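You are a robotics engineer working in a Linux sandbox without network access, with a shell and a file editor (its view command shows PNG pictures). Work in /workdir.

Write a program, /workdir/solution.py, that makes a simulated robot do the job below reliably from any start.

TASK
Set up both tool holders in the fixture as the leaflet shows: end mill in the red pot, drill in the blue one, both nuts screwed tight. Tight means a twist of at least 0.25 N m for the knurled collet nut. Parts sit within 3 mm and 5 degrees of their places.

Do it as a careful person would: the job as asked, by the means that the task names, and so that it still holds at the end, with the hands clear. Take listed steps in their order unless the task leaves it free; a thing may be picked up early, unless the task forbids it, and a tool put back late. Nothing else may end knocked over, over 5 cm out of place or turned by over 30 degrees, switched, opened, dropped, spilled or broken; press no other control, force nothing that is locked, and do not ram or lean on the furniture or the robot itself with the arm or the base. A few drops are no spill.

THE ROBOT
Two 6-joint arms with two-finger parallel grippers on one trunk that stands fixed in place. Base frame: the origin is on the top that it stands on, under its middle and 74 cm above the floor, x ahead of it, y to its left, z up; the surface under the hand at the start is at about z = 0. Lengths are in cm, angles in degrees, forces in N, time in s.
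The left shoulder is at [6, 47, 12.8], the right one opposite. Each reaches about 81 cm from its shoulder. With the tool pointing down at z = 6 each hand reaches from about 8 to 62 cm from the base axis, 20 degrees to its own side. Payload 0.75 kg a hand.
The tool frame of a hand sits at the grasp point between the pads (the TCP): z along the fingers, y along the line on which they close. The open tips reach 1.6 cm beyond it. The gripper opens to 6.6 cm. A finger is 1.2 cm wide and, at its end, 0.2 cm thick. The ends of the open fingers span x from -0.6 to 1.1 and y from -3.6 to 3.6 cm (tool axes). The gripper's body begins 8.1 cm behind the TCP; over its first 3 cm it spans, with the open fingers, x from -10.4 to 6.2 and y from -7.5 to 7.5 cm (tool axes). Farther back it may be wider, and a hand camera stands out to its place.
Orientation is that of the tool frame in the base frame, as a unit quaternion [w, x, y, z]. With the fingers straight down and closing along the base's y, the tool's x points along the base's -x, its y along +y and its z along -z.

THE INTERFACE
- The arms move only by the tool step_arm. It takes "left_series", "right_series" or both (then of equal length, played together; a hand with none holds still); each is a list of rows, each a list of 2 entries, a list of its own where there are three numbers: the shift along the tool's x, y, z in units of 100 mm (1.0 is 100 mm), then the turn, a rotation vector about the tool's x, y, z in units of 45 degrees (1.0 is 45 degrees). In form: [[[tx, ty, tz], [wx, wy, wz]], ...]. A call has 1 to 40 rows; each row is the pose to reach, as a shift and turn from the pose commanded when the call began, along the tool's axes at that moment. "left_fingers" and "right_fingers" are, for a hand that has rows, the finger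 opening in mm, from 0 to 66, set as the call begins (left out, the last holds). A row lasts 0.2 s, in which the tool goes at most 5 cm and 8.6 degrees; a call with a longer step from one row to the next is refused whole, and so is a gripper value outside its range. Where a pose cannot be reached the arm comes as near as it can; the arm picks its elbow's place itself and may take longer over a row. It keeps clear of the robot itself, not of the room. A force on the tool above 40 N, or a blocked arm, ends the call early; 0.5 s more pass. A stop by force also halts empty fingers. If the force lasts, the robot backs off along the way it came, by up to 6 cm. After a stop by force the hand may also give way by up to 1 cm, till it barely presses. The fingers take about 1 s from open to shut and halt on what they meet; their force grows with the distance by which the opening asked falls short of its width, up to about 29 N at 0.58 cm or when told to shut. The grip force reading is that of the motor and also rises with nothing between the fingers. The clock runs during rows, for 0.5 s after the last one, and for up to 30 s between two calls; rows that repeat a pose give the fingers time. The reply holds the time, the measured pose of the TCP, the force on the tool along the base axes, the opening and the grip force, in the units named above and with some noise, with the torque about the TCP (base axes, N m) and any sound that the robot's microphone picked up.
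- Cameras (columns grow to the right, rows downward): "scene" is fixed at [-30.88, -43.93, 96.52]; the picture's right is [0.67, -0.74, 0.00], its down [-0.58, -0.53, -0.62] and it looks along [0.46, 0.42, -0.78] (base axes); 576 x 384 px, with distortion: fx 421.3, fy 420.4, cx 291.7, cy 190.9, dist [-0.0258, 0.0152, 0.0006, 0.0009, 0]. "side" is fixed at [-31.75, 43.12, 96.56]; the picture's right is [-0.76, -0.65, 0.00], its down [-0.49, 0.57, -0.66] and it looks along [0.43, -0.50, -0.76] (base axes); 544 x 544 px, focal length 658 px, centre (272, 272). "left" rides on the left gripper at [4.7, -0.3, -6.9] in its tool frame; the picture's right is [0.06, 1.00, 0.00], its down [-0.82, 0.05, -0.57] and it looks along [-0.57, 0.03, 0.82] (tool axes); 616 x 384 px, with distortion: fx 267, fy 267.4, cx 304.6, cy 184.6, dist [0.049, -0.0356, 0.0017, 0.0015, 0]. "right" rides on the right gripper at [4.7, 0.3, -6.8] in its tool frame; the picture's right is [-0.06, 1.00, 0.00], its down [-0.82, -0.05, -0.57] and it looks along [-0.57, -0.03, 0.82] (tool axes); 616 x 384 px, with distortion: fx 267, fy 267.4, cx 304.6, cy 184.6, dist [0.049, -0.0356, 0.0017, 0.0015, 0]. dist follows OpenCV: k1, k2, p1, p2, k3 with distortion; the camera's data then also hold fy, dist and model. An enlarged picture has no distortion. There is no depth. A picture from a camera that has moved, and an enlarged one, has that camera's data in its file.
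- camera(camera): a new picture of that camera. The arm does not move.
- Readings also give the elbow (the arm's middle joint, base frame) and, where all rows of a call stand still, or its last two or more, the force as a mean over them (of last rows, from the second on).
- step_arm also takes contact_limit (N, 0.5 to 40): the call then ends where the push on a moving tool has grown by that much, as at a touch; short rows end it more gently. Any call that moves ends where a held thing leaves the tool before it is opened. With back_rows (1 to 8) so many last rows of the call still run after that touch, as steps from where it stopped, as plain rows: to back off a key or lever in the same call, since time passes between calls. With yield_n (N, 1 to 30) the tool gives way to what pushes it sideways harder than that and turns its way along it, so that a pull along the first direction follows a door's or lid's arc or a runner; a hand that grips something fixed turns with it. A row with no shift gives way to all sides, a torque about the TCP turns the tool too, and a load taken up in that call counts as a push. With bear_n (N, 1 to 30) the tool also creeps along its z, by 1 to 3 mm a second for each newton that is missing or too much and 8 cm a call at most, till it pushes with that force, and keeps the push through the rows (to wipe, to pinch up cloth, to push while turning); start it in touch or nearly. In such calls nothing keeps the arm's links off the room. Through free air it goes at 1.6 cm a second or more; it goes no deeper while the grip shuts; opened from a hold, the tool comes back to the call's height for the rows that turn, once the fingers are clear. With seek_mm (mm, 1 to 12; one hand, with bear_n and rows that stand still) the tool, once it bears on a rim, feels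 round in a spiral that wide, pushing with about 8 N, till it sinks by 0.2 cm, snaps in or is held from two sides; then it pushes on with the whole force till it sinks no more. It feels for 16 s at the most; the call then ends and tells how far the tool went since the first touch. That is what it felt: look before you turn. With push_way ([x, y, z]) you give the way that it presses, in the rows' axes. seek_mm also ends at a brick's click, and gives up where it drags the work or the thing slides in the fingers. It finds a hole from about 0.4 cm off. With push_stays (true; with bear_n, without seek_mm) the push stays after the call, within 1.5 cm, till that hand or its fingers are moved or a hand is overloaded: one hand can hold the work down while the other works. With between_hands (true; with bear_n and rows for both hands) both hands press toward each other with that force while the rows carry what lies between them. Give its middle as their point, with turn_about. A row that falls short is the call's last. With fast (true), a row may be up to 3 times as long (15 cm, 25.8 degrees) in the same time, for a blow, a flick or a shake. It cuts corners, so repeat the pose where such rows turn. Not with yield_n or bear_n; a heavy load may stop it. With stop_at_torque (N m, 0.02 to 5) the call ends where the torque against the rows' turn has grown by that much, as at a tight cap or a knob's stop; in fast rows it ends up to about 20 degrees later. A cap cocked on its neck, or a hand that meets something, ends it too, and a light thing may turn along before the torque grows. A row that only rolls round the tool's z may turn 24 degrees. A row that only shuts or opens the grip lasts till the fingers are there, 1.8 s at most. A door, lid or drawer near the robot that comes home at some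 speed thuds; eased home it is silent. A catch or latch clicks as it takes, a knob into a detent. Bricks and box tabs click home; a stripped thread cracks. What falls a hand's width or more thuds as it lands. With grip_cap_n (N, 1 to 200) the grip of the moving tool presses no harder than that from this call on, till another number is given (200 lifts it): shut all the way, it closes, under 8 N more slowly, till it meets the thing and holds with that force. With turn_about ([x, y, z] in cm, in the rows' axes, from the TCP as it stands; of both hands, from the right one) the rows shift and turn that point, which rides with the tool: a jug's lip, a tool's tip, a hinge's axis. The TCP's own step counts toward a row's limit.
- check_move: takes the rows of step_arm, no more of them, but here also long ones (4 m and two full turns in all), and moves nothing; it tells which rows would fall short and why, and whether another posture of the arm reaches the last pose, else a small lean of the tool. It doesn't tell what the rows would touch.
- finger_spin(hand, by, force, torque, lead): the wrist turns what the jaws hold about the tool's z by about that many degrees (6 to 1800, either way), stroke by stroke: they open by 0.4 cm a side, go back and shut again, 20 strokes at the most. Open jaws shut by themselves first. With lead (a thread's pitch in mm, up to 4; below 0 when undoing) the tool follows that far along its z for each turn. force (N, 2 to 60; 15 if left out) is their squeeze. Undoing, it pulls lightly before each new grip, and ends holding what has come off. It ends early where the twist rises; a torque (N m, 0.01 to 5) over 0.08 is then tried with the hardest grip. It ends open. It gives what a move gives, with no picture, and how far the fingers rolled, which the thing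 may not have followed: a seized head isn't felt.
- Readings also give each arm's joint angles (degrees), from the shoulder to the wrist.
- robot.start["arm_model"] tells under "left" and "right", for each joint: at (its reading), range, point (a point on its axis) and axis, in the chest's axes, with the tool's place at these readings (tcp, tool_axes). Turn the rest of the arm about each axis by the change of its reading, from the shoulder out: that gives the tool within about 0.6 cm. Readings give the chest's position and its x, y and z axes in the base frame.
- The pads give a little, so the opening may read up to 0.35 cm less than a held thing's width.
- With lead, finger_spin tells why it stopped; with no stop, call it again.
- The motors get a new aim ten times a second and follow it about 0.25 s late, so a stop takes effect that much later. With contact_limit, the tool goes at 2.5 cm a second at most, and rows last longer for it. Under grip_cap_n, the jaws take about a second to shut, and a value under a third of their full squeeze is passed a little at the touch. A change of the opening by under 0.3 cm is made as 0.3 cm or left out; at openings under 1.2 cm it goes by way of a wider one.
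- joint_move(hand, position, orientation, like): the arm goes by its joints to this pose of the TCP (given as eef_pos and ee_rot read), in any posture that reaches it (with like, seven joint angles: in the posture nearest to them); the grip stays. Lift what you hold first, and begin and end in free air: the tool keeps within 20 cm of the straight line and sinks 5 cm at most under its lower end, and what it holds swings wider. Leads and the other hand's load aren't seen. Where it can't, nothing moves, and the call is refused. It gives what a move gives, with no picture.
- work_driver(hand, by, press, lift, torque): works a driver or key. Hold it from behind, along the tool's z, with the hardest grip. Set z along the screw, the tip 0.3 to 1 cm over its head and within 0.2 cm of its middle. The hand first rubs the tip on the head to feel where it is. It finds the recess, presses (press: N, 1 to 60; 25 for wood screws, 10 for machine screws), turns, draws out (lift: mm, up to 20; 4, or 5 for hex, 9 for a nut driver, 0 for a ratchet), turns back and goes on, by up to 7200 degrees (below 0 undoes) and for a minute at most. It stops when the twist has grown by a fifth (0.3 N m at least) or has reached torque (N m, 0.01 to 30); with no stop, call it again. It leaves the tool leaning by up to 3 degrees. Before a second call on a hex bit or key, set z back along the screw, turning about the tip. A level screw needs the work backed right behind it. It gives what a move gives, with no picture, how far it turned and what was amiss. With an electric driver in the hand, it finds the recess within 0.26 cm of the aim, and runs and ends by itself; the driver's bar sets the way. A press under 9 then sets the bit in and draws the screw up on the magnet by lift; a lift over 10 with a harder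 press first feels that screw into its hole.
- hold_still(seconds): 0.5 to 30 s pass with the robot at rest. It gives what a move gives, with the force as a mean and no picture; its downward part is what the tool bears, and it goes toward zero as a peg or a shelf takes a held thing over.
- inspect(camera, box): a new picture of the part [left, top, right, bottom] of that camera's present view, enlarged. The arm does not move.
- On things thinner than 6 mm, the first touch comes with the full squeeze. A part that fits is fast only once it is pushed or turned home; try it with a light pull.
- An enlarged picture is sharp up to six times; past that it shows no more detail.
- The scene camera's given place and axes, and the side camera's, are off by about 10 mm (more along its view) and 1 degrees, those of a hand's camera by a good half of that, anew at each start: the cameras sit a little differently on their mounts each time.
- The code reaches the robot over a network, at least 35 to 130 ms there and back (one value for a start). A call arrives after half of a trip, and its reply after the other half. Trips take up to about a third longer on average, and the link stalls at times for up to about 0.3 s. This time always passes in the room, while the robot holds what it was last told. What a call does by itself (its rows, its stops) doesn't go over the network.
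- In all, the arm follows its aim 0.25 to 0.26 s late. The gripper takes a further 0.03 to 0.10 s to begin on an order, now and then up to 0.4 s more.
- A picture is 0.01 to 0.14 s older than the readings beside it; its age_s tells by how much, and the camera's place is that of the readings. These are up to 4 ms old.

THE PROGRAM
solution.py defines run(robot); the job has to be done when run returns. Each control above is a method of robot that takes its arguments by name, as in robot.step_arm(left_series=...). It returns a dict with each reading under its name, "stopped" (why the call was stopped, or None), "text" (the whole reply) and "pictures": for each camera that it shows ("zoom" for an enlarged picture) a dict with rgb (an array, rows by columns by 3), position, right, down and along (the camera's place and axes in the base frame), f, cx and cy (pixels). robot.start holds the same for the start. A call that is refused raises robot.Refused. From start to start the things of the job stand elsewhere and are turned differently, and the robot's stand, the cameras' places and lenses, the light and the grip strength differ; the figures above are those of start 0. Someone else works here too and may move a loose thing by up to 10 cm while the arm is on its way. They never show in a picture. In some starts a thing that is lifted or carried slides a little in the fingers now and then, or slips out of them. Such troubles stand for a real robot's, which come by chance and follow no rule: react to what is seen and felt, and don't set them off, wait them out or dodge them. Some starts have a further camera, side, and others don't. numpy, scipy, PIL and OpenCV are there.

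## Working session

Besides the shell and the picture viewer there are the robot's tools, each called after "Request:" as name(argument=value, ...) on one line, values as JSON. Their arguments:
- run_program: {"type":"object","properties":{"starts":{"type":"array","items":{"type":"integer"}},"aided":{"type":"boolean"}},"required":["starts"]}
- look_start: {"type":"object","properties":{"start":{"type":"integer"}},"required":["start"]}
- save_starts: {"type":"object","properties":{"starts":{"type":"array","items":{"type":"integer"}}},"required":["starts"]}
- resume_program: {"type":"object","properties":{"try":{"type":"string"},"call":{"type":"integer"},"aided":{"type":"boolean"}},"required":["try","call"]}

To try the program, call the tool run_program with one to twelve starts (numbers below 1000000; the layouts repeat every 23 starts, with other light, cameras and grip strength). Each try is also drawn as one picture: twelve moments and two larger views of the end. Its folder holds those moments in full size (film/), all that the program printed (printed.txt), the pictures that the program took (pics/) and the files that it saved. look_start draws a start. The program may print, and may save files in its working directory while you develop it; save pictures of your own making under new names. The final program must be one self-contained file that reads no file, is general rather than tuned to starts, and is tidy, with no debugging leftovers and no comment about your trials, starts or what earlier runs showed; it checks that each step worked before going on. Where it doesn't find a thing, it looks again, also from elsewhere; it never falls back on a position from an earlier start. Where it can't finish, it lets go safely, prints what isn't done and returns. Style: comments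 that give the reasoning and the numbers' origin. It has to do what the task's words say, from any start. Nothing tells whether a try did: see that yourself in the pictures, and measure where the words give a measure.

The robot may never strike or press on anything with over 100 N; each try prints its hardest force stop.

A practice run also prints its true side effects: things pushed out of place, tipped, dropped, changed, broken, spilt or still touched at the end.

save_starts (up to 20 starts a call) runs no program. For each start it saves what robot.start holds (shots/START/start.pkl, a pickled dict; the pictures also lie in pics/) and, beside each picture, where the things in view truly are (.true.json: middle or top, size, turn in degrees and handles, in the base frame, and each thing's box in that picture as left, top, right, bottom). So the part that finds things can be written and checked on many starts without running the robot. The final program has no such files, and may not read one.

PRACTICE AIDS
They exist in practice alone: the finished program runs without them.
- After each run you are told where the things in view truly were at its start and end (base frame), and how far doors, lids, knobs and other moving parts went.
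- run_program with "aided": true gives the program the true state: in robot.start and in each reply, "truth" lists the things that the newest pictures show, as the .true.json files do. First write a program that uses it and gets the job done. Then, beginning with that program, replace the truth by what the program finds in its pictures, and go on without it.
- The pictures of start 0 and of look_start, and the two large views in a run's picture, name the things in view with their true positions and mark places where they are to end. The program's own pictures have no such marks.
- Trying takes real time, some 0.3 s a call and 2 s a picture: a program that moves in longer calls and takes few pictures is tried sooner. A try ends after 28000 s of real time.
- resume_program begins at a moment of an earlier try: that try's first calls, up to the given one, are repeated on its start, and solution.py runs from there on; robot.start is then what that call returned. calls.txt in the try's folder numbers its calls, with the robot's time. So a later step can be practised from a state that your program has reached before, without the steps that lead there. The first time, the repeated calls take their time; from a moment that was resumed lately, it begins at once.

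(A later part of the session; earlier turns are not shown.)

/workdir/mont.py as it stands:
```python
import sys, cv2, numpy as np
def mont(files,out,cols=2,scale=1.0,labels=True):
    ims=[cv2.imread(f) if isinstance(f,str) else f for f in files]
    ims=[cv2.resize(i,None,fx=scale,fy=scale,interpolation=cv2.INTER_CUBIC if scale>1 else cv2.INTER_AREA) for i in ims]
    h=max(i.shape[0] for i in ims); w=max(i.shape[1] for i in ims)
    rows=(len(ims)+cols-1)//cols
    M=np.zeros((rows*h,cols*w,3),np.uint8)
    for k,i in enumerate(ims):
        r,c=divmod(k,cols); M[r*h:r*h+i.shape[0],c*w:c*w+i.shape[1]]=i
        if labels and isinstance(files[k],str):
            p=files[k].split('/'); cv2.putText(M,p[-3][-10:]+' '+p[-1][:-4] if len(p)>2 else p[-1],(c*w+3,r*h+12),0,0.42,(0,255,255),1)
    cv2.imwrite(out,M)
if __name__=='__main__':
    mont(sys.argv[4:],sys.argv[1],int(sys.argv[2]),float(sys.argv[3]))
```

View /workdir/v/a.png

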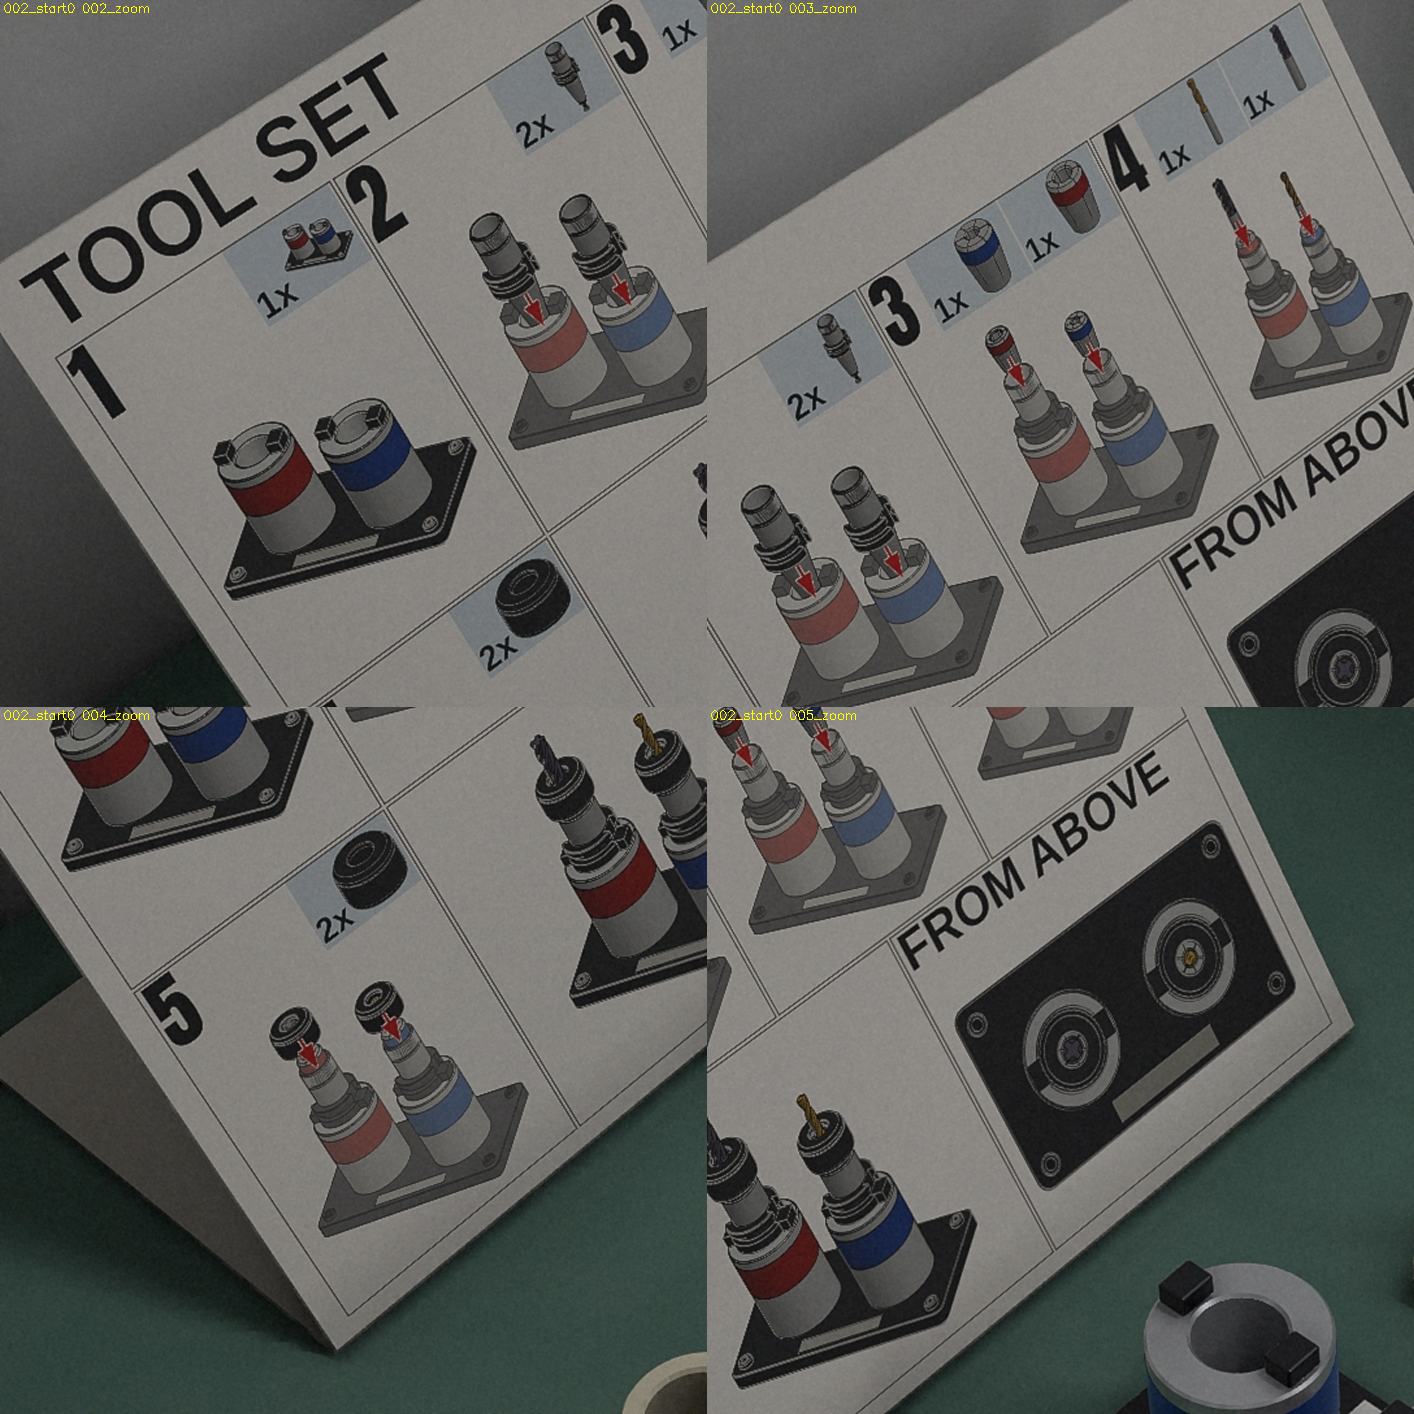

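View /workdir/v/b.png

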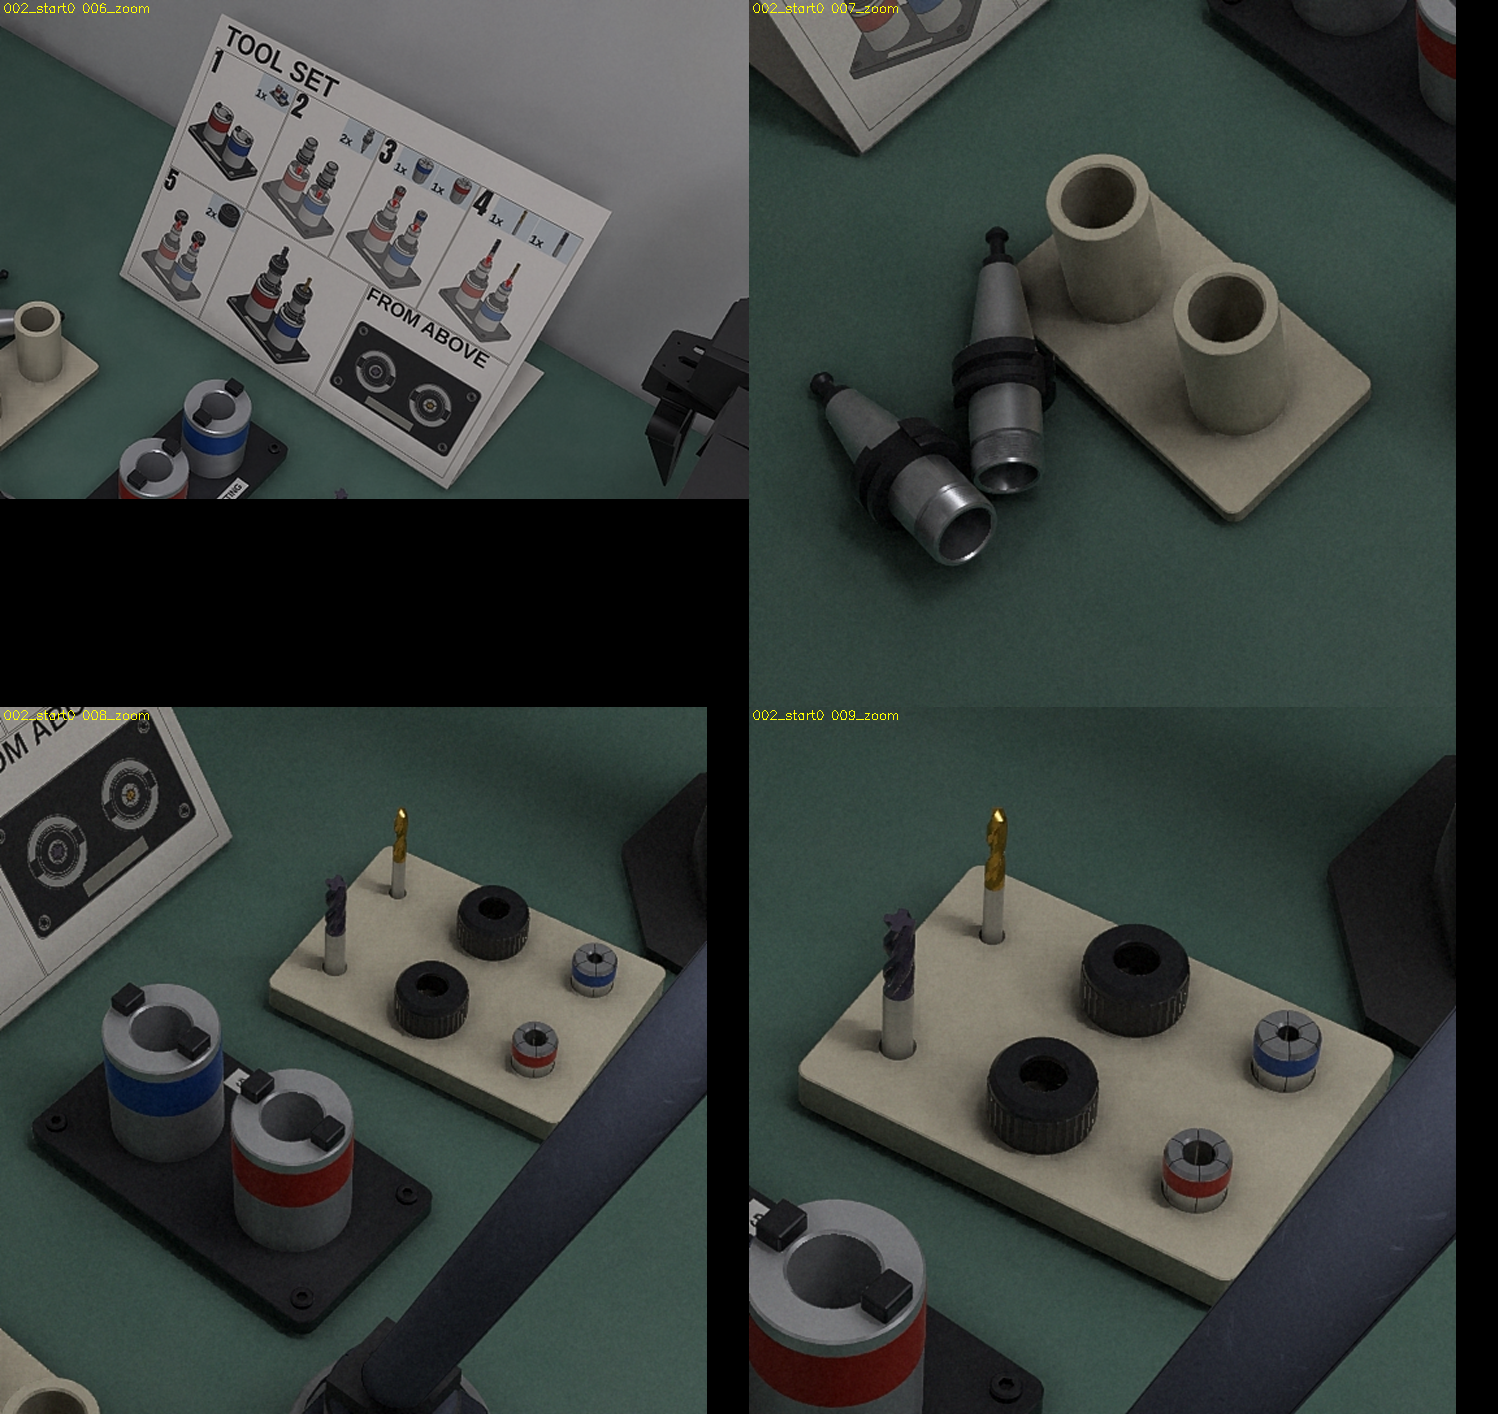

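```bash
cd /workdir; python3 mont.py v/a.png 3 1.0 shots/{1,2,3,4,5,6,7,8,9}/pics/000_scene.png;  python3 mont.py v/b.png 3 1.0 shots/{10,11,12,13,14,15,16,17,18,19}/pics/000_scene.png
python3 - <<'E'
import pickle,json,glob
for s in range(20):
    st=pickle.load(open(f'shots/{s}/start.pkl','rb'))
    T={}
    for f in glob.glob(f'shots/{s}/pics/*.true.json'):
        for t in json.load(open(f))['things']:
            T[(t['name'],tuple(t['centre']))]=t
    print(s,list(st['pictures']),st['left_eef_pos'],st['right_eef_pos'],st['chest position'], st['pictures']['scene']['position'], st['arm_model']['left']['point'][0])
    for k in sorted(T):
        t=T[k]
        if t['name'] in('tool holder','tightening fixture','collet board') or t['name'] not in ('red collet','blue collet','end mill','twist drill','knurled collet nut'):
            print('    ',t['name'],t['centre'],t['size'],t['yaw'],t['tilt'],t['foot_top_z'])
E
```

```text
0 ['scene', 'right', 'left', 'side'] [39.74, 47.05, 25.52] [30.2, -46.35, 26.31] [0.01, 0.0, 12.8] [-30.88 -43.93  96.52] [6.0, 47.0, -4.8]
     collet board [16.3, -27.3, 1.2] [13.5, 19.0, 2.4] -82.0 0 [0.0, 2.5]
     tightening fixture [18.3, -9.0, 5.0] [20.0, 11.0, 10.0] 0.0 0 [0.0, 10.0]
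     tool holder [20.2, 17.2, 2.3] [4.3, 4.6, 12.9] -130.0 90 [-0.7, 5.3]
     tool holder [20.3, 23.9, 1.9] [4.3, 4.6, 12.9] -6.0 77 [-1.6, 5.5]
1 ['scene', 'right', 'left', 'side'] [39.84, 47.04, 20.77] [27.39, -36.63, 36.96] [0.01, -0.0, 12.8] [-13.73 -45.64  92.17] [6.0, 47.0, -4.8]
     collet board [17.4, -23.0, 1.2] [13.5, 19.0, 2.4] -89.0 0 [0.0, 2.5]
     taper stand [16.8, 14.2, 4.3] [9.0, 17.0, 8.7] -94.0 0 [0.0, 8.7]
     tightening fixture [13.0, -4.0, 5.0] [20.0, 11.0, 10.0] -90.0 0 [0.0, 10.0]
     tool holder [-0.9, 27.4, 2.1] [4.3, 4.6, 12.9] 58.0 90 [0.0, 4.3]
     tool holder [31.0, 20.7, 2.1] [4.3, 4.6, 12.9] -66.0 90 [0.0, 4.3]
2 ['scene', 'right', 'left', 'side'] [39.57, 47.04, 25.77] [39.42, -44.43, 26.18] [-0.0, -0.0, 12.79] [-34.74 -66.87  68.52] [6.0, 47.0, -4.8]
     collet board [18.2, -26.7, 1.2] [13.5, 19.0, 2.4] -93.0 0 [0.0, 2.5]
     tightening fixture [13.0, -4.0, 5.0] [20.0, 11.0, 10.0] -90.0 0 [0.0, 10.0]
     tool holder [9.0, 10.9, 2.3] [4.3, 4.6, 12.9] 99.0 90 [-0.8, 5.4]
     tool holder [26.7, 18.2, 2.1] [4.3, 4.6, 12.9] 98.0 90 [0.0, 4.3]
     tool set leaflet [42.4, -8.0, 13.3] [42.0, 19.3, 26.5] -81.0 0 [0.0, 26.5]
3 ['scene', 'right', 'left', 'side'] [39.69, 47.02, 25.82] [36.52, -38.54, 26.31] [-0.01, 0.01, 12.8] [-21.38 -49.36  88.61] [6.0, 47.0, -4.8]
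     collet board [16.2, -26.6, 1.2] [13.5, 19.0, 2.4] -88.0 0 [0.0, 2.5]
     tightening fixture [13.0, -4.0, 5.0] [20.0, 11.0, 10.0] -90.0 0 [0.0, 10.0]
     tool holder [8.2, 14.1, 6.4] [4.3, 4.6, 12.9] 140.0 9 [-0.4, 13.2]
     tool holder [13.5, 9.2, 2.0] [4.3, 4.6, 12.9] 108.0 76 [-2.0, 6.1]
4 ['scene', 'right', 'left', 'side'] [39.7, 47.05, 29.71] [38.05, -40.9, 30.25] [0.0, -0.01, 12.79] [-21.56 -66.53  79.14] [6.0, 47.0, -4.8]
     collet board [14.2, -27.5, 1.2] [13.5, 19.0, 2.4] -75.0 0 [0.0, 2.5]
     tightening fixture [18.5, -3.8, 5.0] [20.0, 11.0, 10.0] 104.0 0 [0.0, 10.0]
     tool holder [7.7, 11.9, 6.5] [4.3, 4.6, 12.9] -36.0 0 [0.0, 12.9]
     tool holder [16.1, 34.7, 2.1] [4.3, 4.6, 12.9] 16.0 90 [0.0, 4.3]
     tool set leaflet [45.4, -2.7, 13.3] [42.0, 19.3, 26.5] -89.0 0 [0.0, 26.5]
5 ['scene', 'right', 'left', 'side'] [39.48, 47.07, 20.39] [24.64, -33.9, 35.9] [0.0, -0.01, 12.79] [-33.19 -59.45 119.91] [6.0, 47.0, -4.8]
     collet board [17.5, -25.0, 1.2] [13.5, 19.0, 2.4] -90.0 0 [0.0, 2.5]
     taper stand [19.7, 16.2, 4.3] [9.0, 17.0, 8.7] -100.0 0 [0.0, 8.7]
     tightening fixture [13.0, -4.0, 5.0] [20.0, 11.0, 10.0] -90.0 0 [0.0, 10.0]
     tool holder [5.0, 24.9, 2.3] [4.3, 4.6, 12.9] -131.0 90 [-0.3, 4.8]
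     tool holder [13.9, 10.8, 2.1] [4.3, 4.6, 12.9] 73.0 76 [-2.5, 6.6]
6 ['scene', 'right', 'left', 'side'] [39.74, 47.04, 29.6] [31.67, -39.9, 30.01] [-0.02, 0.01, 12.8] [-30.36 -61.57  72.96] [6.0, 47.0, -4.8]
     collet board [19.2, -25.6, 1.2] [13.5, 19.0, 2.4] -86.0 0 [0.0, 2.5]
     tightening fixture [15.5, -6.8, 5.0] [20.0, 11.0, 10.0] -90.0 0 [0.0, 10.0]
     tool holder [10.1, 13.9, 3.1] [4.3, 4.6, 12.9] -69.0 65 [-2.1, 8.2]
     tool holder [29.2, 13.2, 2.3] [4.3, 4.6, 12.9] 1.0 90 [-0.7, 5.2]
     tool set leaflet [42.7, -8.5, 13.3] [42.0, 19.3, 26.5] -88.0 0 [0.0, 26.5]
7 ['scene', 'right', 'left', 'side'] [39.76, 47.05, 29.45] [35.11, -40.4, 29.44] [-0.01, -0.02, 12.81] [-22.74 -48.67  93.29] [6.0, 47.0, -4.8]
     collet board [15.6, -23.6, 1.2] [13.5, 19.0, 2.4] -89.0 0 [0.0, 2.5]
     tightening fixture [13.0, -4.0, 5.0] [20.0, 11.0, 10.0] -90.0 0 [0.0, 10.0]
     tool holder [-3.6, 24.7, 2.1] [4.3, 4.6, 12.9] -121.0 90 [0.0, 4.3]
     tool holder [25.3, 12.3, 6.5] [4.3, 4.6, 12.9] -65.0 0 [0.0, 12.9]
8 ['scene', 'right', 'left', 'side'] [39.84, 47.04, 20.78] [29.65, -41.76, 33.34] [0.02, 0.01, 12.82] [-30.65 -46.35  91.  ] [6.0, 47.0, -4.8]
     collet board [14.6, -24.9, 1.2] [13.5, 19.0, 2.4] -83.0 0 [0.0, 2.5]
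     taper stand [18.5, 15.6, 4.3] [9.0, 17.0, 8.7] -87.0 0 [0.0, 8.7]
     tightening fixture [17.2, -2.6, 5.0] [20.0, 11.0, 10.0] 67.0 0 [0.0, 10.0]
     tool holder [10.3, 20.9, 2.4] [4.3, 4.6, 12.9] -87.0 97 [-0.5, 5.3]
     tool holder [22.7, 15.8, 8.0] [4.3, 4.6, 12.9] -87.0 0 [1.6, 14.5]
     tool set leaflet [39.8, -16.2, 13.3] [42.0, 19.3, 26.5] -85.0 0 [0.0, 26.5]
9 ['scene', 'right', 'left', 'side'] [39.73, 47.04, 29.75] [34.21, -48.69, 30.38] [0.01, 0.01, 12.8] [-30.35  46.9   98.02] [6.0, 47.0, -4.8]
     collet board [17.6, -26.3, 1.2] [13.5, 19.0, 2.4] -97.0 0 [0.0, 2.5]
     tightening fixture [13.0, -4.0, 5.0] [20.0, 11.0, 10.0] -90.0 0 [0.0, 10.0]
     tool holder [14.0, 12.9, 3.4] [4.3, 4.6, 12.9] 156.0 90 [1.3, 5.5]
     tool holder [28.4, 35.6, 2.3] [4.3, 4.6, 12.9] -94.0 90 [-0.6, 5.1]
     tool set leaflet [41.5, -12.6, 13.3] [42.0, 19.3, 26.5] -85.0 0 [0.0, 26.5]
10 ['scene', 'right', 'left', 'side'] [39.75, 47.04, 29.28] [33.79, -49.23, 29.81] [0.0, 0.01, 12.8] [   4.63 -118.68   83.91] [6.0, 47.0, -4.8]
     collet board [15.7, -23.6, 1.2] [13.5, 19.0, 2.4] -111.0 0 [0.0, 2.5]
     tightening fixture [18.3, -3.6, 5.0] [20.0, 11.0, 10.0] 14.0 0 [0.0, 10.0]
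     tool holder [16.6, 11.3, 3.1] [4.3, 4.6, 12.9] -144.0 65 [-2.2, 8.3]
     tool holder [24.9, 9.9, 2.5] [4.3, 4.6, 12.9] 139.0 94 [-0.7, 5.7]
11 ['scene', 'right', 'left', 'side'] [39.6, 47.04, 20.41] [39.55, -46.94, 20.41] [-0.01, 0.01, 12.81] [-25.86 -64.53  80.99] [6.0, 47.0, -4.8]
     collet board [18.2, -25.3, 1.2] [13.5, 19.0, 2.4] -94.0 0 [0.0, 2.5]
     taper stand [16.1, 15.8, 4.3] [9.0, 17.0, 8.7] -78.0 0 [0.0, 8.7]
     tightening fixture [18.4, -4.1, 5.0] [20.0, 11.0, 10.0] -177.0 0 [0.0, 10.0]
     tool holder [7.9, 4.5, 2.1] [4.3, 4.6, 12.9] -23.0 90 [0.0, 4.3]
     tool holder [20.2, 16.7, 8.0] [4.3, 4.6, 12.9] -78.0 0 [1.6, 14.5]
     tool set leaflet [44.9, -11.8, 13.3] [42.0, 19.3, 26.5] -93.0 0 [0.0, 26.5]
12 ['scene', 'right', 'left', 'side'] [39.58, 47.03, 29.94] [32.5, -41.5, 30.43] [-0.01, -0.0, 12.81] [-31.32 -63.41  74.2 ] [6.0, 47.0, -4.8]
     collet board [15.3, -27.4, 1.2] [13.5, 19.0, 2.4] -108.0 0 [0.0, 2.5]
     tightening fixture [13.0, -4.0, 5.0] [20.0, 11.0, 10.0] -90.0 0 [0.0, 10.0]
     tool holder [8.6, 12.8, 3.4] [4.3, 4.6, 12.9] 161.0 90 [1.2, 5.5]
     tool holder [18.6, 8.4, 2.1] [4.3, 4.6, 12.9] 159.0 90 [0.0, 4.3]
     tool set leaflet [40.1, -16.2, 13.3] [42.0, 19.3, 26.5] -88.0 0 [0.0, 26.5]
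13 ['scene', 'right', 'left', 'side'] [39.74, 47.04, 26.39] [29.57, -33.75, 26.98] [-0.0, 0.01, 12.79] [-10.33 -43.01  93.92] [6.0, 47.0, -4.8]
     collet board [19.0, -24.1, 1.2] [13.5, 19.0, 2.4] -95.0 0 [0.0, 2.5]
     taper stand [17.6, 20.6, 4.3] [9.0, 17.0, 8.7] -79.0 0 [0.0, 8.7]
     tightening fixture [13.0, -4.1, 5.0] [20.0, 11.0, 10.0] -90.0 0 [0.0, 10.0]
     tool holder [-5.0, 19.6, 2.3] [4.3, 4.6, 12.9] -5.0 90 [-0.6, 5.1]
     tool holder [19.2, 12.4, 2.1] [4.3, 4.6, 12.9] 2.0 90 [0.0, 4.3]
     tool set leaflet [43.0, -7.8, 13.3] [42.0, 19.3, 26.5] -93.0 0 [0.0, 26.5]
14 ['scene', 'right', 'left', 'side'] [39.68, 47.05, 26.35] [27.02, -39.74, 26.8] [-0.01, 0.0, 12.78] [-16.91 -43.38  97.84] [6.0, 47.0, -4.8]
     collet board [15.8, -28.1, 1.2] [13.5, 19.0, 2.4] -82.0 0 [0.0, 2.5]
     taper stand [20.1, 16.0, 4.3] [9.0, 17.0, 8.7] -102.0 0 [0.0, 8.7]
     tightening fixture [13.0, -4.0, 5.0] [20.0, 11.0, 10.0] -90.0 0 [0.0, 10.0]
     tool holder [10.9, 17.1, 6.5] [4.3, 4.6, 12.9] 69.0 0 [0.0, 12.9]
     tool holder [18.9, 10.4, 2.3] [4.3, 4.6, 12.9] 85.0 90 [-0.8, 5.4]
     tool set leaflet [45.2, -17.6, 13.3] [42.0, 19.3, 26.5] -91.0 0 [0.0, 26.5]
15 ['scene', 'right', 'left', 'side'] [39.88, 47.04, 27.75] [28.31, -38.9, 28.67] [-0.0, -0.01, 12.82] [-15.04 -50.77  92.61] [6.0, 47.0, -4.8]
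     collet board [15.7, -28.3, 1.2] [13.5, 19.0, 2.4] -97.0 0 [0.0, 2.5]
     tightening fixture [13.0, -4.0, 5.0] [20.0, 11.0, 10.0] -90.0 0 [0.0, 10.0]
     tool holder [12.3, 20.1, 6.4] [4.3, 4.6, 12.9] 117.0 7 [-0.3, 13.2]
     tool holder [26.6, 32.5, 2.1] [4.3, 4.6, 12.9] 153.0 90 [0.0, 4.3]
16 ['scene', 'right', 'left', 'side'] [39.45, 47.07, 20.38] [29.11, -30.1, 33.94] [-0.01, -0.01, 12.8] [-45.72 -43.11  71.59] [6.0, 47.0, -4.8]
     collet board [13.0, -24.8, 1.2] [13.5, 19.0, 2.4] -90.0 0 [0.0, 2.5]
     tightening fixture [13.0, -4.0, 5.0] [20.0, 11.0, 10.0] -90.0 0 [0.0, 10.0]
     tool holder [7.7, 26.8, 2.1] [4.3, 4.6, 12.9] -169.0 76 [-2.6, 6.7]
     tool holder [18.2, 5.8, 2.9] [4.3, 4.6, 12.9] -143.0 83 [-0.8, 6.6]
     tool set leaflet [41.5, -12.7, 13.3] [42.0, 19.3, 26.5] -99.0 0 [0.0, 26.5]
17 ['scene', 'right', 'left', 'side'] [39.46, 47.04, 20.41] [28.69, -35.06, 36.22] [0.0, -0.01, 12.81] [-17.94 -45.56  89.25] [6.0, 47.0, -4.8]
     collet board [13.2, -25.9, 1.2] [13.5, 19.0, 2.4] -75.0 0 [0.0, 2.5]
     taper stand [15.6, 14.1, 4.3] [9.0, 17.0, 8.7] -94.0 0 [0.0, 8.7]
     tightening fixture [13.0, -4.0, 5.0] [20.0, 11.0, 10.0] -90.0 0 [0.0, 10.0]
     tool holder [0.4, 29.8, 2.1] [4.3, 4.6, 12.9] -148.0 90 [0.0, 4.3]
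     tool holder [27.9, 22.9, 2.1] [4.3, 4.6, 12.9] -50.0 90 [0.0, 4.3]
18 ['scene', 'right', 'left', 'side'] [39.43, 47.04, 20.47] [32.97, -43.8, 34.52] [-0.01, 0.01, 12.8] [-40.88 -47.29  81.77] [6.0, 47.0, -4.8]
     collet board [15.6, -23.8, 1.2] [13.5, 19.0, 2.4] -94.0 0 [0.0, 2.5]
     taper stand [17.6, 15.1, 4.3] [9.0, 17.0, 8.7] -79.0 0 [0.0, 8.7]
     tightening fixture [13.0, -4.0, 5.0] [20.0, 11.0, 10.0] -90.0 0 [0.0, 10.0]
     tool holder [18.5, 20.7, 2.5] [4.3, 4.6, 12.9] -95.0 99 [-0.6, 5.6]
     tool holder [29.4, 5.6, 2.3] [4.3, 4.6, 12.9] 36.0 90 [-0.3, 4.8]
     tool set leaflet [44.5, -13.8, 13.3] [42.0, 19.3, 26.5] -91.0 0 [0.0, 26.5]
19 ['scene', 'right', 'left', 'side'] [39.69, 47.06, 26.03] [28.43, -42.3, 26.22] [-0.01, -0.01, 12.8] [-75.85 -73.27  84.16] [6.0, 47.0, -4.8]
     collet board [14.1, -24.3, 1.2] [13.5, 19.0, 2.4] -98.0 0 [0.0, 2.5]
     tightening fixture [13.0, -4.0, 5.0] [20.0, 11.0, 10.0] -90.0 0 [0.0, 10.0]
     tool holder [7.9, 9.6, 2.2] [4.3, 4.6, 12.9] 63.0 84 [-1.0, 5.4]
     tool holder [9.7, 26.6, 2.1] [4.3, 4.6, 12.9] -12.0 90 [0.0, 4.3]
```

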